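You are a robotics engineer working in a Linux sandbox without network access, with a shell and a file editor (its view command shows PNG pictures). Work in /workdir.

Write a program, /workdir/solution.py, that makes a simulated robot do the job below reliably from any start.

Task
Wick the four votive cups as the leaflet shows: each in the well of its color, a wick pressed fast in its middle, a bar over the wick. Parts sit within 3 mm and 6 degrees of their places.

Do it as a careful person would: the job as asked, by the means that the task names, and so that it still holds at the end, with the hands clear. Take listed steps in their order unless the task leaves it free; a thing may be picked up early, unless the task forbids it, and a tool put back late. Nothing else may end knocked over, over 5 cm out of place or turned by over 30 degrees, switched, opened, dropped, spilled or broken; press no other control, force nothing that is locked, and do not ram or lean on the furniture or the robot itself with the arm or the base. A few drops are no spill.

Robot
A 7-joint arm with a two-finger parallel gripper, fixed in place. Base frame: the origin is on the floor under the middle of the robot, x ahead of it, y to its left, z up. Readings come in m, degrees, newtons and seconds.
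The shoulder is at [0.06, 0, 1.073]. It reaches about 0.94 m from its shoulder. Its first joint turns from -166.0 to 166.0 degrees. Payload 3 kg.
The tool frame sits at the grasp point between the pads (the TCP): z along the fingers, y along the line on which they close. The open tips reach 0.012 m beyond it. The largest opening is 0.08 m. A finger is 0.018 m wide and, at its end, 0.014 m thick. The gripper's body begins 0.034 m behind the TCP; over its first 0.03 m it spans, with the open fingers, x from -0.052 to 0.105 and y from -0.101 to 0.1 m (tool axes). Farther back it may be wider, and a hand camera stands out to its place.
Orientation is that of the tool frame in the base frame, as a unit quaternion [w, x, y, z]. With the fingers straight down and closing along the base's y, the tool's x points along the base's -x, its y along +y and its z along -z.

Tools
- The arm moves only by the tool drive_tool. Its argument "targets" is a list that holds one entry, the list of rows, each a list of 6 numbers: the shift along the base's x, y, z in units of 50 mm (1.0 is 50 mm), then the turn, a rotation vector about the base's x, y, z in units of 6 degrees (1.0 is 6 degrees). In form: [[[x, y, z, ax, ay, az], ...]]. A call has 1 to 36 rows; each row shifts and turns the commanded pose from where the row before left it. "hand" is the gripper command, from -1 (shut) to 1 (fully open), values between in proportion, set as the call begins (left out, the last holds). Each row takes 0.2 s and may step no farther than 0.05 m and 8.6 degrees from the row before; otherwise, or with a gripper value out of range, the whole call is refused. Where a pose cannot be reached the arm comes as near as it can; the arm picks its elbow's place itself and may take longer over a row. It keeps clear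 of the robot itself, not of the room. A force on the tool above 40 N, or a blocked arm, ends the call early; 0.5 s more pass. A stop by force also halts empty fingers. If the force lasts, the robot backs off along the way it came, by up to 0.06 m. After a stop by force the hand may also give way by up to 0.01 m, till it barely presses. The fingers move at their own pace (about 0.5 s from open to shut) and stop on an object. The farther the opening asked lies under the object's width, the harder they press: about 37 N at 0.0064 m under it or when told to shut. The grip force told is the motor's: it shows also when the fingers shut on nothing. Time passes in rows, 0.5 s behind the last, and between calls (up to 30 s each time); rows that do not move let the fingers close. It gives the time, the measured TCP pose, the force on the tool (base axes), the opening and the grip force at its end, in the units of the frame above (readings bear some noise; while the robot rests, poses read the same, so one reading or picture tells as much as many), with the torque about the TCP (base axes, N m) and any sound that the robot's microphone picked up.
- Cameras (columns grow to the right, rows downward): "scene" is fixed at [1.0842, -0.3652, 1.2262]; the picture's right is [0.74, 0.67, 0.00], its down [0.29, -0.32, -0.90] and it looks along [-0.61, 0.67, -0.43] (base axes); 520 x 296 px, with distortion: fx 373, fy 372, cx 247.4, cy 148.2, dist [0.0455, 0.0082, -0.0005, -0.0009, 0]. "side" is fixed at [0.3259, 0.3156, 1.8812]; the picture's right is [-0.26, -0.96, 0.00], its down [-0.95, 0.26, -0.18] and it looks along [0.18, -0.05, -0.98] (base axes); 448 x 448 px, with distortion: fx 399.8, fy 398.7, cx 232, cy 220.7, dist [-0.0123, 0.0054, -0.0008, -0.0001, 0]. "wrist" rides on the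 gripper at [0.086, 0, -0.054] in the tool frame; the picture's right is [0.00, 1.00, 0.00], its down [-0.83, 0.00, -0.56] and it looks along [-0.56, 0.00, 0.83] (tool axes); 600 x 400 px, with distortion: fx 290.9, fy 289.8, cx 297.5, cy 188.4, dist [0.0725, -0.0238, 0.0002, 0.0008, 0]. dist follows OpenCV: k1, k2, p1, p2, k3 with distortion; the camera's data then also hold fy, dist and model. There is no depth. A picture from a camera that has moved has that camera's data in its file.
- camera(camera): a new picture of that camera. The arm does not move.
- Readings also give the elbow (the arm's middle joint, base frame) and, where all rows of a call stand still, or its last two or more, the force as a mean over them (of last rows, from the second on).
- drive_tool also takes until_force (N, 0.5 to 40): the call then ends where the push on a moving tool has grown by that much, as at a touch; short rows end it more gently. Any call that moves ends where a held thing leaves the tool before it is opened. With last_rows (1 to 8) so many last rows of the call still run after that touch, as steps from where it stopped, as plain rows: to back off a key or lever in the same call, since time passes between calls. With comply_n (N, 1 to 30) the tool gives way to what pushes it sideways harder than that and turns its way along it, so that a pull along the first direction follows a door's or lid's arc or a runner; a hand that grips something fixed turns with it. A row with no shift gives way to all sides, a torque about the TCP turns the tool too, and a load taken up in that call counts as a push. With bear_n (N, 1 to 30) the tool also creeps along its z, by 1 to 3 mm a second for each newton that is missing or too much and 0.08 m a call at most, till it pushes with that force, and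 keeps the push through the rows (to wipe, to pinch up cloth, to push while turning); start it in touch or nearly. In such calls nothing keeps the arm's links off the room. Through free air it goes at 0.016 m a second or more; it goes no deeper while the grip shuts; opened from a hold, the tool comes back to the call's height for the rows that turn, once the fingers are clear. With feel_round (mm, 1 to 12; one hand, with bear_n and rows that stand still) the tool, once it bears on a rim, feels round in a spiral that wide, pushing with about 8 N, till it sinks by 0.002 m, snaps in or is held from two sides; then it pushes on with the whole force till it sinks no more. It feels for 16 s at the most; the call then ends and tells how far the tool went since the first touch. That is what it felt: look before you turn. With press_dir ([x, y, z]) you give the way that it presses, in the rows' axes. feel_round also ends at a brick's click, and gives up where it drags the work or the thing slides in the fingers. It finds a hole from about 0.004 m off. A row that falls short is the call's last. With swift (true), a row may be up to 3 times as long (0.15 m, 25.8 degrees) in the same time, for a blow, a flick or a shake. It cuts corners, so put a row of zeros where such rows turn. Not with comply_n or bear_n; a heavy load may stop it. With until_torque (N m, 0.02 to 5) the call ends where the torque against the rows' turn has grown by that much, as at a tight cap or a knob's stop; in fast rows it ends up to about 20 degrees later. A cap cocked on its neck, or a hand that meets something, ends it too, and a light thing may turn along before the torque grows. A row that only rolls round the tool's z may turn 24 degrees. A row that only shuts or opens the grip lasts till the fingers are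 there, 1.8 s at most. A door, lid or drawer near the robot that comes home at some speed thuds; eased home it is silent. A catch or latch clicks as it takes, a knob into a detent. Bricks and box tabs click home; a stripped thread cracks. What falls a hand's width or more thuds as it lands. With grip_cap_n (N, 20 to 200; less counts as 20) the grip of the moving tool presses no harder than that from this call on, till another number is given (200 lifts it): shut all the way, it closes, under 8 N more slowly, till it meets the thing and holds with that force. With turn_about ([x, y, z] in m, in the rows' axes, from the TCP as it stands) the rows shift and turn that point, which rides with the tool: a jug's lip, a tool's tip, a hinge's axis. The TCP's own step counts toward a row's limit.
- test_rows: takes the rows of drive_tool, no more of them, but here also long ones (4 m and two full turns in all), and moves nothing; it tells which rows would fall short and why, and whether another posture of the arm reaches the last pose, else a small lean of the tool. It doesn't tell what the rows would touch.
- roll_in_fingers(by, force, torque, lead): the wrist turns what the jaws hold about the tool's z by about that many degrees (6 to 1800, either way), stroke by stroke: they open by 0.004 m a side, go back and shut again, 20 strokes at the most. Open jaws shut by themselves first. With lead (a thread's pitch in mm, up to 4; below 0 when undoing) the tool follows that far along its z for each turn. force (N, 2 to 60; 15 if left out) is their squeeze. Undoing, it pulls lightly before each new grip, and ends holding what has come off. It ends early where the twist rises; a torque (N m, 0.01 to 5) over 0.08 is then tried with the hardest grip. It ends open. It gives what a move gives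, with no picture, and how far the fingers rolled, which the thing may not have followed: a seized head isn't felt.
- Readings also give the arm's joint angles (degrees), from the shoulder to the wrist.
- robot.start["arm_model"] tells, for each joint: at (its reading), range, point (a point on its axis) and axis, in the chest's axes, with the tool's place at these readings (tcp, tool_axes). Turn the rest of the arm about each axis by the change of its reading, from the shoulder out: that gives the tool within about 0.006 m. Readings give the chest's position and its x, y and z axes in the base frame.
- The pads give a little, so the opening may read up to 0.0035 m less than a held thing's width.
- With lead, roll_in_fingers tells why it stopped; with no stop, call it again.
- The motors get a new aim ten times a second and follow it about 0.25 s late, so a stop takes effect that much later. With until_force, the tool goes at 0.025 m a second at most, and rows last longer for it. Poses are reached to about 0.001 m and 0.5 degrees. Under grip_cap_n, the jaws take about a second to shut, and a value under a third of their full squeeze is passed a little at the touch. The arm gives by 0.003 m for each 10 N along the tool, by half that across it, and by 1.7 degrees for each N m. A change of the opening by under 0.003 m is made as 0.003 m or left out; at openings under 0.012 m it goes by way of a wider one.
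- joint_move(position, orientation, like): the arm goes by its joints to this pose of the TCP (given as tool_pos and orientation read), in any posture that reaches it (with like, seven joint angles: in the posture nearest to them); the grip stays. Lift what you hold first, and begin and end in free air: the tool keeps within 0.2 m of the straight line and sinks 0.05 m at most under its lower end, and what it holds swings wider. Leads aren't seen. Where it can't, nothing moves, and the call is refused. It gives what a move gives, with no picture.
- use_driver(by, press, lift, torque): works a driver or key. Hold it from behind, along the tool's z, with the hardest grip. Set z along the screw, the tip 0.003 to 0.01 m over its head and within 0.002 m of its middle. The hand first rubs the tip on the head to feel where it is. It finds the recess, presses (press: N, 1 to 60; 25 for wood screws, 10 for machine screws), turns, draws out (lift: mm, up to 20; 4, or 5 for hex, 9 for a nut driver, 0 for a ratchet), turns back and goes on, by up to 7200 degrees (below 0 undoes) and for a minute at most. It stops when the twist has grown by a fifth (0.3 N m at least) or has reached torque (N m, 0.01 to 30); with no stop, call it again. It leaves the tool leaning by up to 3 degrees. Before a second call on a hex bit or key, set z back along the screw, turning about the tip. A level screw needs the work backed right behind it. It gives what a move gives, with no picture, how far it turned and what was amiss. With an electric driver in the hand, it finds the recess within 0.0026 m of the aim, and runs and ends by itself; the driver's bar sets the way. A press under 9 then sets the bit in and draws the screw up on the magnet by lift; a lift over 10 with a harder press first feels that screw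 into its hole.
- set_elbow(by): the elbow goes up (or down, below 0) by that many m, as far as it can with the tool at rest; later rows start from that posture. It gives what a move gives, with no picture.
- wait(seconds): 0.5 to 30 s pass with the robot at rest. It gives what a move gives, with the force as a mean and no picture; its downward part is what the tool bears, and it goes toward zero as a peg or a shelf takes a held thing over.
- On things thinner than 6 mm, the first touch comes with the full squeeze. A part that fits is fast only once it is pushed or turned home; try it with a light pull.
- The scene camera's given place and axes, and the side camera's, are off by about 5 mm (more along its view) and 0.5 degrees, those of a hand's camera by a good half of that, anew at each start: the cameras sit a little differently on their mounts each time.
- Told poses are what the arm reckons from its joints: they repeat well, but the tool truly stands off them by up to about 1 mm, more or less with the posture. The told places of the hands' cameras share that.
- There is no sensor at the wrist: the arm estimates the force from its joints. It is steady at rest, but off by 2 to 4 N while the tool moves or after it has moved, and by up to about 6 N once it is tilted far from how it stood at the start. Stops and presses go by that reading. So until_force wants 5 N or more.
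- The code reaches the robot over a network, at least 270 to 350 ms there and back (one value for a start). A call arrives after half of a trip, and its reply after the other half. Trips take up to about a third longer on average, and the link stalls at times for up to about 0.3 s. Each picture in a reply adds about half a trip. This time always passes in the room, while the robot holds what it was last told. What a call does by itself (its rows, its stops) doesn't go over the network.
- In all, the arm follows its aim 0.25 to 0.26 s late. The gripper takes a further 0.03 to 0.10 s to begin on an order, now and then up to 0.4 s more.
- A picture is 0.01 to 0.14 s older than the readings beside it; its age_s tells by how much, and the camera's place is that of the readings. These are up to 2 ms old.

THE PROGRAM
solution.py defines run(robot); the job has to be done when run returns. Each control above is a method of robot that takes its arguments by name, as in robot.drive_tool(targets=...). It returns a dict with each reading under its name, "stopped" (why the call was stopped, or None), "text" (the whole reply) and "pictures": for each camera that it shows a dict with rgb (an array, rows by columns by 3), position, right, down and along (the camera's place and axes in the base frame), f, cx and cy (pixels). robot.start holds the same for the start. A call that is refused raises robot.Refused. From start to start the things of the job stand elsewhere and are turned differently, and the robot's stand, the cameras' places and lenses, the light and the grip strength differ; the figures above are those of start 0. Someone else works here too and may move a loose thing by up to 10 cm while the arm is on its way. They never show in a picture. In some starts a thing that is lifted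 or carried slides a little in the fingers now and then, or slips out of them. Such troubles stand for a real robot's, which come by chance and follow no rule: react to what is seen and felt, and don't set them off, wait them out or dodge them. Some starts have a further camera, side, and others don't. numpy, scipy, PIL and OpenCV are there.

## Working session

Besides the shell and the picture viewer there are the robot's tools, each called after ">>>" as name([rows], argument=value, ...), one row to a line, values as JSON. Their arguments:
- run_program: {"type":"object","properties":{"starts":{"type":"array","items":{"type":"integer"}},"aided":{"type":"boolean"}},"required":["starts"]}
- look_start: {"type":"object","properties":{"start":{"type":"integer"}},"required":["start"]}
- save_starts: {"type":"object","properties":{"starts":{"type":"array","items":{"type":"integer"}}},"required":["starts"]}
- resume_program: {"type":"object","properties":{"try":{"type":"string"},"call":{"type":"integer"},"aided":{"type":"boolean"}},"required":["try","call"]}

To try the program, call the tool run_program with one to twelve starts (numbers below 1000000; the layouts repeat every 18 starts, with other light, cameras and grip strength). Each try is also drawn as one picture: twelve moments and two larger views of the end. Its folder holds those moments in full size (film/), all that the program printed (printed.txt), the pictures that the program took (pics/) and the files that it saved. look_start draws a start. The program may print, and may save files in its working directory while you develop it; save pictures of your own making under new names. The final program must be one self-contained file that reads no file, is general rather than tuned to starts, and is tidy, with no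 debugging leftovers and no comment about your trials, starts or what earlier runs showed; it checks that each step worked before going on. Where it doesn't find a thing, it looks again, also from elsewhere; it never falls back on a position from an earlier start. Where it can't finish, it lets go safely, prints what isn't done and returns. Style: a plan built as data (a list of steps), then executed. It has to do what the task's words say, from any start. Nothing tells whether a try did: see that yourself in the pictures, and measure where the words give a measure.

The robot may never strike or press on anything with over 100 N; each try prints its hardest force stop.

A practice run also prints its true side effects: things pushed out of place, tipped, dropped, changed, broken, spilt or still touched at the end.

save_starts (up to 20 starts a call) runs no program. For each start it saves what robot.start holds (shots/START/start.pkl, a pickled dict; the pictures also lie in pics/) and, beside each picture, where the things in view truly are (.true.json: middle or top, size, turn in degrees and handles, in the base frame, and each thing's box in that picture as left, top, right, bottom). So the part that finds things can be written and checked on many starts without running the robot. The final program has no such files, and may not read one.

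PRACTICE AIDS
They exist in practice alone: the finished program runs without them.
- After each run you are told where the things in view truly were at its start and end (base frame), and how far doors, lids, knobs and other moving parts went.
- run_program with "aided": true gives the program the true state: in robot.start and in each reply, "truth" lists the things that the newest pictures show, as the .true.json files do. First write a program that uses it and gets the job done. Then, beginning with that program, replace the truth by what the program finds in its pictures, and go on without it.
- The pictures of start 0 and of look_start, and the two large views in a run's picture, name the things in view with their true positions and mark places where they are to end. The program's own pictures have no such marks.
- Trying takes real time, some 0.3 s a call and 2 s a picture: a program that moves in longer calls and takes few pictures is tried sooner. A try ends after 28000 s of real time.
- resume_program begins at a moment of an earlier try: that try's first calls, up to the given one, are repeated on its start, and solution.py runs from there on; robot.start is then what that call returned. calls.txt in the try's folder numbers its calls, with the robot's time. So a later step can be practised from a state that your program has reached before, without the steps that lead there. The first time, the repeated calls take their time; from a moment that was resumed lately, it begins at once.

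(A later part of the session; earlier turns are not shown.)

>>> run_program(starts=[312,313,314,315,316,317,318,319,320,321,322,323], aided=true)

```text
start 312: the program ran to its end; ended at 1379 s after 917 calls; force stops 0; side effects: none; picture: runs/062_start312/film.png
truly, at the start (base frame, m): pouring plate middle [0.263, 0.59, 0.75], turned 83.0 degrees; white votive cup middle [-0.205, 0.556, 0.766], turned -34.0 degrees; votive wick middle [0.433, 0.571, 0.777], turned -24.0 degrees; centering bar middle [0.119, 0.645, 0.747], turned -75.0 degrees; green votive cup middle [-0.121, 0.665, 0.766], turned -124.0 degrees; votive wick middle [0.381, 0.567, 0.777], turned -9.0 degrees; centering bar middle [0.437, 0.503, 0.747], turned 90.0 degrees; blue votive cup middle [-0.089, 0.494, 0.766], turned 103.0 degrees; votive wick middle [0.401, 0.728, 0.777], turned -13.0 degrees; centering bar middle [0.439, 0.629, 0.747], turned 12.0 degrees; red votive cup middle [0.007, 0.52, 0.766], turned -14.0 degrees; votive wick middle [0.453, 0.674, 0.777], turned 20.0 degrees; centering bar middle [0.55, 0.481, 0.747], turned 44.0 degrees
truly, at the end (base frame, m): pouring plate middle [0.263, 0.59, 0.75], turned 83.0 degrees; white votive cup middle [0.236, 0.464, 0.778], turned -162.0 degrees; votive wick middle [0.248, 0.548, 0.795], turned -67.0 degrees; centering bar middle [0.119, 0.645, 0.747], turned -75.0 degrees; green votive cup middle [0.247, 0.548, 0.778], turned 118.0 degrees; votive wick middle [0.257, 0.635, 0.795], turned -64.0 degrees; centering bar middle [0.437, 0.503, 0.747], turned 90.0 degrees; blue votive cup middle [0.257, 0.634, 0.778], turned -56.0 degrees; votive wick middle [0.267, 0.72, 0.795], turned 113.0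 degrees; centering bar middle [0.439, 0.629, 0.747], turned 12.0 degrees; red votive cup middle [0.267, 0.72, 0.778], turned 59.0 degrees; votive wick middle [0.236, 0.463, 0.795], turned -67.0 degrees; centering bar middle [0.522, 0.512, 0.747], turned 48.0 degrees
truly, parts that move: blue mailer right inner wall turns from 90 (shut) to 0 (open) degrees: 0 at the start, 0 to 0 on the way, 0 at the end
wick in the blue cup: the wick does not stand a light pull
bar on the white cup: 'c'
FAULT
bar on the white cup: 'c'
FAULT
bar on the white cup: 'c'
FAULT
bar on the white cup: 'c'
FAULT
bar on the white cup: 'c'
FAULT
bar on the white cup: 'c'
FAULT
bar on the green cup: 'c'
FAULT
bar on the green cup: 'c'
FAULT
bar on the green cup: 'c'
FAULT
bar on the green cup: 'c'
FAULT
bar on the green cup: 'c'
FAULT
bar on the green cup: 'c'
FAULT
bar on the blue cup: 'c'
FAULT
bar on the blue cup: 'c'
FAULT
bar on the blue cup: 'c'
FAULT
bar on the blue cup: 'c'
FAULT
bar on the blue cup: 'c'
FAULT
bar on the blue cup: 'c'
FAULT
bar on the red cup: 'c'
FAULT
bar on the red cup: 'c'
FAULT
bar on the red cup: 'c'
FAULT
bar on the red cup: 'c'
FAULT
bar on the red cup: 'c'
FAULT
bar on the red cup: 'c'
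FAULT
Not done: bar on the white cup, bar on the green cup, bar on the blue cup, bar on the red cup, last look at the red cup, last look at the blue cup, last look at the green cup, last look at the white cup

start 313: the program ran to its end; ended at 308 s after 157 calls; force stops 0; side effects: none; picture: runs/062_start313/film.png
truly, at the start (base frame, m): pouring plate middle [0.511, 0.427, 0.75], turned -45.0 degrees; white votive cup middle [0.393, 0.386, 0.766], turned -175.0 degrees; votive wick middle [0.703, 0.414, 0.777], turned -35.0 degrees; centering bar middle [0.681, 0.462, 0.747], turned -117.0 degrees; green votive cup middle [0.547, 0.564, 0.766], turned -4.0 degrees; votive wick middle [0.697, 0.285, 0.777], turned -52.0 degrees; centering bar middle [0.635, 0.204, 0.747], turned -75.0 degrees; blue votive cup middle [0.434, 0.716, 0.766], turned -163.0 degrees; votive wick middle [0.721, 0.335, 0.777], turned -59.0 degrees; centering bar middle [0.658, 0.088, 0.747], turned -101.0 degrees; red votive cup middle [0.164, 0.624, 0.766], turned 100.0 degrees; votive wick middle [0.707, 0.222, 0.777], turned -13.0 degrees; centering bar middle [0.756, 0.136, 0.747], turned 46.0 degrees
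truly, at the end (base frame, m): pouring plate middle [0.511, 0.427, 0.75], turned -45.0 degrees; white votive cup middle [0.393, 0.386, 0.766], turned -175.0 degrees; votive wick middle [0.703, 0.414, 0.777], turned -35.0 degrees; centering bar middle [0.681, 0.462, 0.747], turned -117.0 degrees; green votive cup middle [0.547, 0.564, 0.766], turned -4.0 degrees; votive wick middle [0.697, 0.285, 0.777], turned -52.0 degrees; centering bar middle [0.635, 0.204, 0.747], turned -75.0 degrees; blue votive cup middle [0.434, 0.716, 0.766], turned -163.0 degrees; votive wick middle [0.721, 0.335, 0.777], turned -59.0 degrees; centering bar middle [0.658, 0.088, 0.747], turned -101.0 degrees; red votive cup middle [0.164, 0.624, 0.766], turned 100.0 degrees; votive wick middle [0.707, 0.222, 0.777], turned -13.0 degrees; centering bar middle [0.756, 0.136, 0.747], turned 46.0 degrees
survey of the table: the plate is not to be seen
survey of the table: the plate is not to be seen
survey of the table: the plate is not to be seen
survey of the table: the plate is not to be seen
survey of the table: the plate is not to be seen
survey of the table: the plate is not to be seen
Not done: survey of the table, white cup, green cup, blue cup, red cup, wick in the white cup, wick in the green cup, wick in the blue cup, wick in the red cup, bar on the white cup, bar on the green cup, bar on the blue cup, bar on the red cup, last look at the red cup, last look at the blue cup, last look at the green cup, last look at the white cup

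start 314: the program ran to its end; ended at 1502 s after 1028 calls; force stops 0; side effects: vt bar4 is still touched; picture: runs/062_start314/film.png
truly, at the start (base frame, m): pouring plate middle [0.069, 0.605, 0.75], turned 32.0 degrees; white votive cup middle [-0.237, 0.749, 0.766], turned 44.0 degrees; votive wick middle [0.255, 0.78, 0.777], turned -15.0 degrees; centering bar middle [0.282, 0.592, 0.747], turned 106.0 degrees; green votive cup middle [-0.187, 0.563, 0.766], turned -122.0 degrees; votive wick middle [0.311, 0.759, 0.777], turned -25.0 degrees; centering bar middle [0.319, 0.481, 0.747], turned 119.0 degrees; blue votive cup middle [-0.305, 0.489, 0.766], turned 6.0 degrees; votive wick middle [0.388, 0.803, 0.777], turned -4.0 degrees; centering bar middle [0.366, 0.565, 0.747], turned -38.0 degrees; red votive cup middle [-0.272, 0.654, 0.766], turned 6.0 degrees; votive wick middle [0.365, 0.706, 0.777], turned -20.0 degrees; centering bar middle [0.463, 0.595, 0.747], turned -104.0 degrees
truly, at the end (base frame, m): pouring plate middle [0.069, 0.605, 0.75], turned 32.0 degrees; white votive cup middle [-0.047, 0.547, 0.778], turned 49.0 degrees; votive wick middle [0.099, 0.638, 0.795], turned 2.0 degrees; centering bar middle [0.282, 0.592, 0.747], turned 106.0 degrees; green votive cup middle [0.027, 0.592, 0.778], turned -89.0 degrees; votive wick middle [0.028, 0.592, 0.796], turned 59.0 degrees; centering bar middle [0.319, 0.481, 0.747], turned 119.0 degrees; blue votive cup middle [0.099, 0.638, 0.778], turned -2.0 degrees; votive wick middle [0.173, 0.682, 0.795], turned 62.0 degrees; centering bar middle [0.366, 0.565, 0.747], turned -38.0 degrees; red votive cup middle [0.173, 0.683, 0.778], turned 7.0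 degrees; votive wick middle [-0.047, 0.547, 0.795], turned 2.0 degrees; centering bar middle [-0.047, 0.548, 0.912], turned -58.0 degrees; leaflet middle [0.105, 0.929, 0.873], turned -2.0 degrees
truly, parts that move: blue mailer right inner wall turns from 90 (shut) to 0 (open) degrees: 0 at the start, 0 to 0 on the way, 0 at the end
wick in the green cup: the wick does not stand a light pull
wick in the green cup: the wick does not stand a light pull
bar on the white cup: 'c'
FAULT
bar on the white cup: 'c'
FAULT
bar on the white cup: 'c'
FAULT
bar on the white cup: 'c'
FAULT
bar on the white cup: 'c'
FAULT
bar on the white cup: 'c'
FAULT
TIME CAP

start 315: the program ran to its end; ended at 871 s after 592 calls; force stops 0; side effects: none; picture: runs/062_start315/film.png
truly, at the start (base frame, m): pouring plate middle [0.341, 0.551, 0.75], turned -161.0 degrees; white votive cup middle [0.154, 0.75, 0.766], turned -28.0 degrees; votive wick middle [0.504, 0.486, 0.777], turned -151.0 degrees; centering bar middle [0.376, 0.355, 0.747], turned 65.0 degrees; green votive cup middle [0.094, 0.622, 0.766], turned 23.0 degrees; votive wick middle [0.515, 0.337, 0.777], turned -25.0 degrees; centering bar middle [0.435, 0.27, 0.747], turned 16.0 degrees; blue votive cup middle [0.034, 0.758, 0.766], turned 179.0 degrees; votive wick middle [0.572, 0.466, 0.777], turned -63.0 degrees; centering bar middle [0.635, 0.51, 0.747], turned -13.0 degrees; red votive cup middle [0.289, 0.768, 0.766], turned -89.0 degrees; votive wick middle [0.545, 0.304, 0.777], turned 144.0 degrees; centering bar middle [0.5, 0.245, 0.747], turned -162.0 degrees
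truly, at the end (base frame, m): pouring plate middle [0.341, 0.551, 0.75], turned -161.0 degrees; white votive cup middle [0.467, 0.583, 0.778], turned 1.0 degrees; votive wick middle [0.385, 0.555, 0.795], turned -133.0 degrees; centering bar middle [0.381, 0.356, 0.747], turned 64.0 degrees; green votive cup middle [0.386, 0.555, 0.778], turned 43.0 degrees; votive wick middle [0.223, 0.497, 0.795], turned 48.0 degrees; centering bar middle [0.435, 0.27, 0.747], turned 16.0 degrees; blue votive cup middle [0.305, 0.526, 0.778], turned -162.0 degrees; votive wick middle [0.468, 0.583, 0.795], turned -6.0 degrees; centering bar middle [0.635, 0.51, 0.747], turned -13.0 degrees; red votive cup middle [0.223, 0.497, 0.778], turned -41.0 degrees; votive wick middle [0.305, 0.525, 0.795], turned -70.0 degrees; centering bar middle [0.5, 0.245, 0.747], turned -162.0 degrees
truly, parts that move: blue mailer right inner wall turns from 90 (shut) to 0 (open) degrees: 0 at the start, 0 to 0 on the way, 0 at the end
bar on the white cup: 'c'
FAULT
bar on the white cup: 'c'
FAULT
bar on the white cup: 'c'
FAULT
bar on the white cup: 'c'
FAULT
bar on the white cup: 'c'
FAULT
bar on the white cup: 'c'
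FAULT
bar on the green cup: 'c'
FAULT
bar on the green cup: 'c'
FAULT
bar on the green cup: 'c'
FAULT
bar on the green cup: 'c'
FAULT
bar on the green cup: 'c'
FAULT
bar on the green cup: 'c'
FAULT
bar on the blue cup: 'c'
FAULT
bar on the blue cup: 'c'
FAULT
bar on the blue cup: 'c'
FAULT
bar on the blue cup: 'c'
FAULT
bar on the blue cup: 'c'
FAULT
bar on the blue cup: 'c'
FAULT
bar on the red cup: 'c'
FAULT
bar on the red cup: 'c'
FAULT
bar on the red cup: 'c'
FAULT
bar on the red cup: 'c'
FAULT
bar on the red cup: 'c'
FAULT
bar on the red cup: 'c'
FAULT
Not done: bar on the white cup, bar on the green cup, bar on the blue cup, bar on the red cup, last look at the red cup, last look at the blue cup, last look at the green cup, last look at the white cup

start 316: the program ran to its end; ended at 838 s after 553 calls; force stops 0; side effects: none; picture: runs/062_start316/film.png
truly, at the start (base frame, m): pouring plate middle [0.378, 0.42, 0.75], turned -124.0 degrees; white votive cup middle [0.3, 0.601, 0.766], turned -44.0 degrees; votive wick middle [0.499, 0.205, 0.777], turned 46.0 degrees; centering bar middle [0.595, 0.359, 0.747], turned 33.0 degrees; green votive cup middle [0.2, 0.558, 0.766], turned -153.0 degrees; votive wick middle [0.579, 0.263, 0.777], turned -54.0 degrees; centering bar middle [0.65, 0.314, 0.747], turned 119.0 degrees; blue votive cup middle [0.199, 0.716, 0.766], turned 154.0 degrees; votive wick middle [0.709, 0.206, 0.777], turned -15.0 degrees; centering bar middle [0.603, 0.178, 0.747], turned -58.0 degrees; red votive cup middle [0.442, 0.266, 0.766], turned -133.0 degrees; votive wick middle [0.769, 0.123, 0.777], turned -105.0 degrees; centering bar middle [0.564, 0.029, 0.747], turned -166.0 degrees
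truly, at the end (base frame, m): pouring plate middle [0.378, 0.42, 0.75], turned -124.0 degrees; white votive cup middle [0.459, 0.52, 0.778], turned -148.0 degrees; votive wick middle [0.46, 0.519, 0.796], turned -34.0 degrees; centering bar middle [0.595, 0.359, 0.747], turned 33.0 degrees; green votive cup middle [0.412, 0.45, 0.778], turned 93.0 degrees; votive wick middle [0.412, 0.449, 0.795], turned -94.0 degrees; centering bar middle [0.65, 0.314, 0.747], turned 119.0 degrees; blue votive cup middle [0.365, 0.377, 0.778], turned 42.0 degrees; votive wick middle [0.316, 0.306, 0.795], turned -94.0 degrees; centering bar middle [0.603, 0.178, 0.747], turned -58.0 degrees; red votive cup middle [0.316, 0.306, 0.778], turned -116.0 degrees; votive wick middle [0.365, 0.378, 0.796], turned -153.0 degrees; centering bar middle [0.567, 0.054, 0.747], turned -164.0 degrees
truly, parts that move: blue mailer right inner wall turns from 90 (shut) to 0 (open) degrees: 0 at the start, 0 to 0 on the way, 0 at the end
bar on the white cup: 'c'
FAULT
bar on the white cup: 'c'
FAULT
bar on the white cup: 'c'
FAULT
bar on the white cup: 'c'
FAULT
bar on the white cup: 'c'
FAULT
bar on the white cup: 'c'
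FAULT
bar on the green cup: 'c'
FAULT
bar on the green cup: 'c'
FAULT
bar on the green cup: 'c'
FAULT
bar on the green cup: 'c'
FAULT
bar on the green cup: 'c'
FAULT
bar on the green cup: 'c'
FAULT
bar on the blue cup: 'c'
FAULT
bar on the blue cup: 'c'
FAULT
bar on the blue cup: 'c'
FAULT
bar on the blue cup: 'c'
FAULT
bar on the blue cup: 'c'
FAULT
bar on the blue cup: 'c'
FAULT
bar on the red cup: 'c'
FAULT
bar on the red cup: 'c'
FAULT
bar on the red cup: 'c'
FAULT
bar on the red cup: 'c'
FAULT
bar on the red cup: 'c'
FAULT
bar on the red cup: 'c'
FAULT
Not done: bar on the white cup, bar on the green cup, bar on the blue cup, bar on the red cup, last look at the red cup, last look at the blue cup, last look at the green cup, last look at the white cup

start 317: the program ran to its end; ended at 931 s after 594 calls; force stops 0; side effects: none; picture: runs/062_start317/film.png
truly, at the start (base frame, m): pouring plate middle [0.128, 0.572, 0.75], turned -6.0 degrees; white votive cup middle [-0.071, 0.416, 0.766], turned -59.0 degrees; votive wick middle [0.335, 0.539, 0.777], turned 8.0 degrees; centering bar middle [0.312, 0.434, 0.747], turned -142.0 degrees; green votive cup middle [-0.122, 0.599, 0.766], turned -139.0 degrees; votive wick middle [0.413, 0.54, 0.777], turned -149.0 degrees; centering bar middle [0.369, 0.45, 0.747], turned 90.0 degrees; blue votive cup middle [-0.252, 0.621, 0.766], turned 95.0 degrees; votive wick middle [0.384, 0.703, 0.777], turned 6.0 degrees; centering bar middle [0.474, 0.659, 0.747], turned -62.0 degrees; red votive cup middle [0.131, 0.432, 0.766], turned -148.0 degrees; votive wick middle [0.394, 0.629, 0.777], turned 15.0 degrees; centering bar middle [0.476, 0.377, 0.747], turned 91.0 degrees;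 leaflet middle [0.124, 0.81, 0.873], turned 8.0 degrees
truly, at the end (base frame, m): pouring plate middle [0.128, 0.572, 0.75], turned -6.0 degrees; white votive cup middle [0.001, 0.597, 0.778], turned -85.0 degrees; votive wick middle [0.257, 0.571, 0.796], turned 24.0 degrees; centering bar middle [0.312, 0.434, 0.747], turned -142.0 degrees; green votive cup middle [0.086, 0.589, 0.778], turned -84.0 degrees; votive wick middle [0.085, 0.589, 0.796], turned -99.0 degrees; centering bar middle [0.369, 0.45, 0.747], turned 90.0 degrees; blue votive cup middle [0.172, 0.58, 0.778], turned 62.0 degrees; votive wick middle [0.172, 0.58, 0.796], turned 24.0 degrees; centering bar middle [0.474, 0.659, 0.747], turned -62.0 degrees; red votive cup middle [0.257, 0.571, 0.778], turned -143.0 degrees; votive wick middle [0.001, 0.597, 0.796], turned 24.0 degrees; centering bar middle [0.463, 0.401, 0.747], turned 94.0 degrees
truly, parts that move: blue mailer right inner wall turns from 90 (shut) to 0 (open) degrees: 0 at the start, 0 to 0 on the way, 0 at the end
wick in the red cup: the wick does not sit right in the fingers
bar on the white cup: 'c'
FAULT
bar on the white cup: 'c'
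FAULT
bar on the white cup: 'c'
FAULT
bar on the white cup: 'c'
FAULT
bar on the white cup: 'c'
FAULT
bar on the white cup: 'c'
FAULT
bar on the green cup: 'c'
FAULT
bar on the green cup: 'c'
FAULT
bar on the green cup: 'c'
FAULT
bar on the green cup: 'c'
FAULT
bar on the green cup: 'c'
FAULT
bar on the green cup: 'c'
FAULT
bar on the blue cup: 'c'
FAULT
bar on the blue cup: 'c'
FAULT
bar on the blue cup: 'c'
FAULT
bar on the blue cup: 'c'
FAULT
bar on the blue cup: 'c'
FAULT
bar on the blue cup: 'c'
FAULT
bar on the red cup: 'c'
FAULT
bar on the red cup: 'c'
FAULT
bar on the red cup: 'c'
FAULT
bar on the red cup: 'c'
FAULT
bar on the red cup: 'c'
FAULT
bar on the red cup: 'c'
FAULT
Not done: bar on the white cup, bar on the green cup, bar on the blue cup, bar on the red cup, last look at the red cup, last look at the blue cup, last look at the green cup, last look at the white cup

start 318: the program ran to its end; ended at 1012 s after 684 calls; force stops 0; side effects: none; picture: runs/062_start318/film.png
truly, at the start (base frame, m): pouring plate middle [0.016, 0.619, 0.75], turned -79.0 degrees; white votive cup middle [-0.274, 0.671, 0.766], turned 142.0 degrees; votive wick middle [0.156, 0.679, 0.777], turned 160.0 degrees; centering bar middle [0.273, 0.581, 0.747], turned -15.0 degrees; green votive cup middle [-0.153, 0.484, 0.766], turned 32.0 degrees; votive wick middle [0.261, 0.635, 0.777], turned 6.0 degrees; centering bar middle [0.251, 0.496, 0.747], turned 56.0 degrees; blue votive cup middle [-0.309, 0.47, 0.766], turned -48.0 degrees; votive wick middle [0.317, 0.661, 0.777], turned 14.0 degrees; centering bar middle [0.345, 0.546, 0.747], turned 102.0 degrees; red votive cup middle [-0.169, 0.577, 0.766], turned -145.0 degrees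; votive wick middle [0.362, 0.657, 0.777], turned -164.0 degrees; centering bar middle [0.438, 0.592, 0.747], turned 46.0 degrees
truly, at the end (base frame, m): pouring plate middle [0.016, 0.618, 0.75], turned -79.0 degrees; white votive cup middle [0.004, 0.747, 0.778], turned 34.0 degrees; votive wick middle [0.004, 0.746, 0.795], turned 72.0 degrees; centering bar middle [0.273, 0.581, 0.747], turned -15.0 degrees; green votive cup middle [0.02, 0.664, 0.778], turned -116.0 degrees; votive wick middle [0.019, 0.663, 0.796], turned -49.0 degrees; centering bar middle [0.251, 0.496, 0.747], turned 56.0 degrees; blue votive cup middle [0.036, 0.579, 0.778], turned -167.0 degrees; votive wick middle [0.054, 0.493, 0.795], turned -52.0 degrees; centering bar middle [0.345, 0.546, 0.747], turned 102.0 degrees; red votive cup middle [0.053, 0.494, 0.778], turned 114.0 degrees; votive wick middle [0.036, 0.579, 0.795], turned -169.0 degrees; centering bar middle [0.405, 0.599, 0.747], turned 50.0 degrees
truly, parts that move: blue mailer right inner wall turns from 90 (shut) to 0 (open) degrees: 0 at the start, 0 to 0 on the way, 0 at the end
bar on the white cup: 'c'
FAULT
bar on the white cup: 'c'
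FAULT
bar on the white cup: 'c'
FAULT
bar on the white cup: 'c'
FAULT
bar on the white cup: 'c'
FAULT
bar on the white cup: 'c'
FAULT
bar on the green cup: 'c'
FAULT
bar on the green cup: 'c'
FAULT
bar on the green cup: 'c'
FAULT
bar on the green cup: 'c'
FAULT
bar on the green cup: 'c'
FAULT
bar on the green cup: 'c'
FAULT
bar on the blue cup: 'c'
FAULT
bar on the blue cup: 'c'
FAULT
bar on the blue cup: 'c'
FAULT
bar on the blue cup: 'c'
FAULT
bar on the blue cup: 'c'
FAULT
bar on the blue cup: 'c'
FAULT
bar on the red cup: 'c'
FAULT
bar on the red cup: 'c'
FAULT
bar on the red cup: 'c'
FAULT
bar on the red cup: 'c'
FAULT
bar on the red cup: 'c'
FAULT
bar on the red cup: 'c'
FAULT
Not done: bar on the white cup, bar on the green cup, bar on the blue cup, bar on the red cup, last look at the red cup, last look at the blue cup, last look at the green cup, last look at the white cup

start 319: the program ran to its end; ended at 1150 s after 770 calls; force stops 0; side effects: none; picture: runs/062_start319/film.png
truly, at the start (base frame, m): pouring plate middle [0.431, 0.484, 0.75], turned 46.0 degrees; white votive cup middle [0.168, 0.582, 0.766], turned -126.0 degrees; votive wick middle [0.69, 0.404, 0.777], turned 168.0 degrees; centering bar middle [0.506, 0.363, 0.747], turned 65.0 degrees; green votive cup middle [0.248, 0.5, 0.766], turned -122.0 degrees; votive wick middle [0.739, 0.222, 0.777], turned -13.0 degrees; centering bar middle [0.743, 0.372, 0.747], turned -162.0 degrees; blue votive cup middle [0.381, 0.763, 0.766], turned 67.0 degrees; votive wick middle [0.631, 0.27, 0.777], turned -73.0 degrees; centering bar middle [0.625, 0.121, 0.747], turned 78.0 degrees; red votive cup middle [0.286, 0.645, 0.766], turned -47.0 degrees; votive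 wick middle [0.722, 0.114, 0.777], turned -175.0 degrees; centering bar middle [0.773, 0.152, 0.747], turned 175.0 degrees
truly, at the end (base frame, m): pouring plate middle [0.431, 0.484, 0.75], turned 46.0 degrees; white votive cup middle [0.333, 0.4, 0.778], turned -71.0 degrees; votive wick middle [0.393, 0.462, 0.795], turned -104.0 degrees; centering bar middle [0.506, 0.363, 0.747], turned 65.0 degrees; green votive cup middle [0.392, 0.462, 0.778], turned 34.0 degrees; votive wick middle [0.512, 0.584, 0.796], turned 76.0 degrees; centering bar middle [0.743, 0.372, 0.747], turned -162.0 degrees; blue votive cup middle [0.452, 0.523, 0.778], turned 163.0 degrees; votive wick middle [0.333, 0.399, 0.795], turned 16.0 degrees; centering bar middle [0.625, 0.121, 0.747], turned 78.0 degrees; red votive cup middle [0.512, 0.585, 0.778], turned 19.0 degrees; votive wick middle [0.451, 0.523, 0.796], turned -45.0 degrees; centering bar middle [0.764, 0.149, 0.747], turned 175.0 degrees
truly, parts that move: blue mailer right inner wall turns from 90 (shut) to 0 (open) degrees: 0 at the start, 0 to 0 on the way, 0 at the end
wick in the red cup: the wick does not stand a light pull
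bar on the white cup: 'c'
FAULT
bar on the white cup: 'c'
FAULT
bar on the white cup: 'c'
FAULT
bar on the white cup: 'c'
FAULT
bar on the white cup: 'c'
FAULT
bar on the white cup: 'c'
FAULT
bar on the green cup: 'c'
FAULT
bar on the green cup: 'c'
FAULT
bar on the green cup: 'c'
FAULT
bar on the green cup: 'c'
FAULT
bar on the green cup: 'c'
FAULT
bar on the green cup: 'c'
FAULT
bar on the blue cup: 'c'
FAULT
bar on the blue cup: 'c'
FAULT
bar on the blue cup: 'c'
FAULT
bar on the blue cup: 'c'
FAULT
bar on the blue cup: 'c'
FAULT
bar on the blue cup: 'c'
FAULT
bar on the red cup: 'c'
FAULT
bar on the red cup: 'c'
FAULT
bar on the red cup: 'c'
FAULT
bar on the red cup: 'c'
FAULT
bar on the red cup: 'c'
FAULT
bar on the red cup: 'c'
FAULT
Not done: bar on the white cup, bar on the green cup, bar on the blue cup, bar on the red cup, last look at the red cup, last look at the blue cup, last look at the green cup, last look at the white cup

start 320: the program ran to its end; ended at 996 s after 631 calls; force stops 0; side effects: none; picture: runs/062_start320/film.png
truly, at the start (base frame, m): pouring plate middle [0.314, 0.509, 0.75], turned -94.0 degrees; white votive cup middle [0.055, 0.381, 0.766], turned -141.0 degrees; votive wick middle [0.48, 0.561, 0.777], turned -14.0 degrees; centering bar middle [0.466, 0.478, 0.747], turned -43.0 degrees; green votive cup middle [0.126, 0.502, 0.766], turned -54.0 degrees; votive wick middle [0.519, 0.601, 0.777], turned -11.0 degrees; centering bar middle [0.593, 0.513, 0.747], turned 83.0 degrees; blue votive cup middle [-0.115, 0.622, 0.766], turned 120.0 degrees; votive wick middle [0.607, 0.696, 0.777], turned -14.0 degrees; centering bar middle [0.548, 0.409, 0.747], turned 85.0 degrees; red votive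 cup middle [-0.06, 0.371, 0.766], turned -66.0 degrees; votive wick middle [0.718, 0.456, 0.777], turned 4.0 degrees; centering bar middle [0.639, 0.372, 0.747], turned 51.0 degrees
truly, at the end (base frame, m): pouring plate middle [0.314, 0.509, 0.75], turned -94.0 degrees; white votive cup middle [0.336, 0.636, 0.778], turned 124.0 degrees; votive wick middle [0.336, 0.636, 0.795], turned -64.0 degrees; centering bar middle [0.466, 0.478, 0.747], turned -43.0 degrees; green votive cup middle [0.329, 0.55, 0.778], turned -138.0 degrees; votive wick middle [0.329, 0.55, 0.795], turned -65.0 degrees; centering bar middle [0.593, 0.513, 0.747], turned 83.0 degrees; blue votive cup middle [0.322, 0.465, 0.778], turned 6.0 degrees; votive wick middle [0.317, 0.378, 0.796], turned 56.0 degrees; centering bar middle [0.548, 0.409, 0.747], turned 85.0 degrees; red votive cup middle [0.316, 0.379, 0.778], turned 179.0 degrees; votive wick middle [0.321, 0.465, 0.796], turned 55.0 degrees; centering bar middle [0.639, 0.377, 0.747], turned 52.0 degrees
truly, parts that move: blue mailer right inner wall turns from 90 (shut) to 0 (open) degrees: 0 at the start, 0 to 0 on the way, 0 at the end
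bar on the white cup: 'c'
FAULT
bar on the white cup: 'c'
FAULT
bar on the white cup: 'c'
FAULT
bar on the white cup: 'c'
FAULT
bar on the white cup: 'c'
FAULT
bar on the white cup: 'c'
FAULT
bar on the green cup: 'c'
FAULT
bar on the green cup: 'c'
FAULT
bar on the green cup: 'c'
FAULT
bar on the green cup: 'c'
FAULT
bar on the green cup: 'c'
FAULT
bar on the green cup: 'c'
FAULT
bar on the blue cup: 'c'
FAULT
bar on the blue cup: 'c'
FAULT
bar on the blue cup: 'c'
FAULT
bar on the blue cup: 'c'
FAULT
bar on the blue cup: 'c'
FAULT
bar on the blue cup: 'c'
FAULT
bar on the red cup: 'c'
FAULT
bar on the red cup: 'c'
FAULT
bar on the red cup: 'c'
FAULT
bar on the red cup: 'c'
FAULT
bar on the red cup: 'c'
FAULT
bar on the red cup: 'c'
FAULT
Not done: bar on the white cup, bar on the green cup, bar on the blue cup, bar on the red cup, last look at the red cup, last look at the blue cup, last look at the green cup, last look at the white cup

start 321: the program ran to its end; ended at 1485 s after 963 calls; force stops 0; side effects: none; picture: runs/062_start321/film.png
truly, at the start (base frame, m): pouring plate middle [0.232, 0.592, 0.75], turned -4.0 degrees; white votive cup middle [0.232, 0.45, 0.766], turned -153.0 degrees; votive wick middle [0.452, 0.592, 0.777], turned -13.0 degrees; centering bar middle [0.318, 0.74, 0.747], turned 49.0 degrees; green votive cup middle [-0.201, 0.566, 0.766], turned 82.0 degrees; votive wick middle [0.498, 0.616, 0.777], turned 16.0 degrees; centering bar middle [0.518, 0.549, 0.747], turned 121.0 degrees; blue votive cup middle [-0.076, 0.729, 0.766], turned 24.0 degrees; votive wick middle [0.608, 0.652, 0.777], turned -11.0 degrees; centering bar middle [0.54, 0.435, 0.747], turned 88.0 degrees; red votive cup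 middle [0.117, 0.429, 0.766], turned 116.0 degrees; votive wick middle [0.653, 0.628, 0.777], turned -140.0 degrees; centering bar middle [0.645, 0.471, 0.747], turned 131.0 degrees; match pack middle [-0.32, 0.6, 0.748], turned 0.0 degrees; sealed travel tin middle [-0.32, 0.49, 0.75], turned 0.0 degrees
truly, at the end (base frame, m): pouring plate middle [0.232, 0.592, 0.75], turned -4.0 degrees; white votive cup middle [0.104, 0.613, 0.778], turned -137.0 degrees; votive wick middle [0.191, 0.606, 0.795], turned 23.0 degrees; centering bar middle [0.318, 0.74, 0.747], turned 49.0 degrees; green votive cup middle [0.19, 0.606, 0.778], turned 58.0 degrees; votive wick middle [0.103, 0.613, 0.795], turned 27.0 degrees; centering bar middle [0.518, 0.549, 0.747], turned 121.0 degrees; blue votive cup middle [0.276, 0.6, 0.778], turned 9.0 degrees; votive wick middle [0.275, 0.6, 0.795], turned 26.0 degrees; centering bar middle [0.553, 0.444, 0.747], turned 92.0 degrees; red votive cup middle [0.361, 0.593, 0.778], turned 121.0 degrees; votive wick middle [0.361, 0.593, 0.795], turned -33.0 degrees; centering bar middle [0.645, 0.471, 0.747], turned 131.0 degrees
truly, parts that move: blue mailer right inner wall turns from 90 (shut) to 0 (open) degrees: 0 at the start, 0 to 0 on the way, 0 at the end
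wick in the green cup: the wick does not stand a light pull
bar on the white cup: 'c'
FAULT
bar on the white cup: 'c'
FAULT
bar on the white cup: 'c'
FAULT
bar on the white cup: 'c'
FAULT
bar on the white cup: 'c'
FAULT
bar on the white cup: 'c'
FAULT
bar on the green cup: 'c'
FAULT
bar on the green cup: 'c'
FAULT
bar on the green cup: 'c'
FAULT
bar on the green cup: 'c'
FAULT
bar on the green cup: 'c'
FAULT
bar on the green cup: 'c'
FAULT
bar on the blue cup: 'c'
FAULT
bar on the blue cup: 'c'
FAULT
bar on the blue cup: 'c'
FAULT
bar on the blue cup: 'c'
FAULT
bar on the blue cup: 'c'
FAULT
bar on the blue cup: 'c'
FAULT
bar on the red cup: 'c'
FAULT
bar on the red cup: 'c'
FAULT
bar on the red cup: 'c'
FAULT
bar on the red cup: 'c'
FAULT
bar on the red cup: 'c'
FAULT
bar on the red cup: 'c'
FAULT
Not done: bar on the white cup, bar on the green cup, bar on the blue cup, bar on the red cup, last look at the red cup, last look at the blue cup, last look at the green cup, last look at the white cup

start 322: the program ran to its end; ended at 830 s after 589 calls; force stops 0; side effects: none; picture: runs/062_start322/film.png
truly, at the start (base frame, m): pouring plate middle [0.029, 0.636, 0.75], turned -20.0 degrees; white votive cup middle [-0.184, 0.426, 0.766], turned -134.0 degrees; votive wick middle [0.292, 0.631, 0.777], turned -153.0 degrees; centering bar middle [0.317, 0.711, 0.747], turned 36.0 degrees; green votive cup middle [0.182, 0.433, 0.766], turned -7.0 degrees; votive wick middle [0.336, 0.575, 0.777], turned 3.0 degrees; centering bar middle [0.318, 0.517, 0.747], turned 19.0 degrees; blue votive cup middle [-0.071, 0.46, 0.766], turned 106.0 degrees; votive wick middle [0.438, 0.499, 0.777], turned -75.0 degrees; centering bar middle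 [0.34, 0.431, 0.747], turned 116.0 degrees; red votive cup middle [-0.336, 0.619, 0.766], turned -125.0 degrees; votive wick middle [0.436, 0.629, 0.777], turned 145.0 degrees; centering bar middle [0.42, 0.429, 0.747], turned 89.0 degrees
truly, at the end (base frame, m): 
truly, parts that move: blue mailer right inner wall turns from 90 (shut) to 0 (open) degrees: 0 at the start, 0 to 0 on the way, 0 at the end
bar on the white cup: 'c'
FAULT
bar on the white cup: 'c'
FAULT
bar on the white cup: 'c'
FAULT
bar on the white cup: 'c'
FAULT
bar on the white cup: 'c'
FAULT
bar on the white cup: 'c'
FAULT
bar on the green cup: 'c'
FAULT
bar on the green cup: 'c'
FAULT
bar on the green cup: 'c'
FAULT
bar on the green cup: 'c'
FAULT
bar on the green cup: 'c'
FAULT
bar on the green cup: 'c'
FAULT
bar on the blue cup: 'c'
FAULT
bar on the blue cup: 'c'
FAULT
bar on the blue cup: 'c'
FAULT
bar on the blue cup: 'c'
FAULT
bar on the blue cup: 'c'
FAULT
bar on the blue cup: 'c'
FAULT
bar on the red cup: 'c'
FAULT
bar on the red cup: 'c'
FAULT
bar on the red cup: 'c'
FAULT
bar on the red cup: 'c'
FAULT
bar on the red cup: 'c'
FAULT
bar on the red cup: 'c'
FAULT
withdrawal of the hand: the bar slipped out of the fingers
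Not done: bar on the white cup, bar on the green cup, bar on the blue cup, bar on the red cup, last look at the red cup, last look at the blue cup, last look at the green cup, last look at the white cup

start 323: the program ran to its end; ended at 1291 s after 828 calls; force stops 0; side effects: none; picture: runs/062_start323/film.png
truly, at the start (base frame, m): pouring plate middle [0.188, 0.715, 0.75], turned -5.0 degrees; white votive cup middle [0.026, 0.554, 0.766], turned -26.0 degrees; votive wick middle [0.344, 0.601, 0.777], turned 6.0 degrees; centering bar middle [0.325, 0.501, 0.747], turned -173.0 degrees; green votive cup middle [0.166, 0.536, 0.766], turned -82.0 degrees; votive wick middle [0.398, 0.744, 0.777], turned -20.0 degrees; centering bar middle [0.466, 0.584, 0.747], turned 122.0 degrees; blue votive cup middle [-0.067, 0.758, 0.766], turned -103.0 degrees; votive wick middle [0.444, 0.764, 0.777], turned 19.0 degrees; centering bar middle [0.472, 0.478, 0.747], turned 100.0 degrees; red votive cup middle [-0.2, 0.47, 0.766], turned -63.0 degrees; votive wick middle [0.489, 0.736, 0.777], turned -83.0 degrees; centering bar middle [0.532, 0.548, 0.747], turned 88.0 degrees
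truly, at the end (base frame, m): pouring plate middle [0.188, 0.715, 0.75], turned -5.0 degrees; white votive cup middle [0.059, 0.737, 0.778], turned -30.0 degrees; votive wick middle [0.059, 0.736, 0.795], turned 23.0 degrees; centering bar middle [0.32, 0.507, 0.747], turned -173.0 degrees; green votive cup middle [0.146, 0.731, 0.778], turned -77.0 degrees; votive wick middle [0.146, 0.73, 0.795], turned 25.0 degrees; centering bar middle [0.466, 0.584, 0.747], turned 122.0 degrees; blue votive cup middle [0.232, 0.723, 0.778], turned -38.0 degrees; votive wick middle [0.316, 0.715, 0.795], turned 25.0 degrees; centering bar middle [0.472, 0.478, 0.747], turned 100.0 degrees; red votive cup middle [0.316, 0.716, 0.778], turned -98.0 degrees; votive wick middle [0.231, 0.723, 0.796], turned -93.0 degrees; centering bar middle [0.532, 0.548, 0.747], turned 88.0 degrees
truly, parts that move: blue mailer right inner wall turns from 90 (shut) to 0 (open) degrees: 0 at the start, 0 to 0 on the way, 0 at the end
survey of the table: the plate's wells and labels cannot be made out
wick in the white cup: the wick does not stand a light pull
bar on the white cup: 'c'
FAULT
bar on the white cup: 'c'
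FAULT
bar on the white cup: 'c'
FAULT
bar on the white cup: 'c'
FAULT
bar on the white cup: 'c'
FAULT
bar on the white cup: 'c'
FAULT
bar on the green cup: 'c'
FAULT
bar on the green cup: 'c'
FAULT
bar on the green cup: 'c'
FAULT
bar on the green cup: 'c'
FAULT
bar on the green cup: 'c'
FAULT
bar on the green cup: 'c'
FAULT
bar on the blue cup: 'c'
FAULT
bar on the blue cup: 'c'
FAULT
bar on the blue cup: 'c'
FAULT
bar on the blue cup: 'c'
FAULT
bar on the blue cup: 'c'
FAULT
bar on the blue cup: 'c'
FAULT
bar on the red cup: 'c'
FAULT
bar on the red cup: 'c'
FAULT
bar on the red cup: 'c'
FAULT
bar on the red cup: 'c'
FAULT
bar on the red cup: 'c'
FAULT
bar on the red cup: 'c'
FAULT
Not done: bar on the white cup, bar on the green cup, bar on the blue cup, bar on the red cup, last look at the red cup, last look at the blue cup, last look at the green cup, last look at the white cup
```

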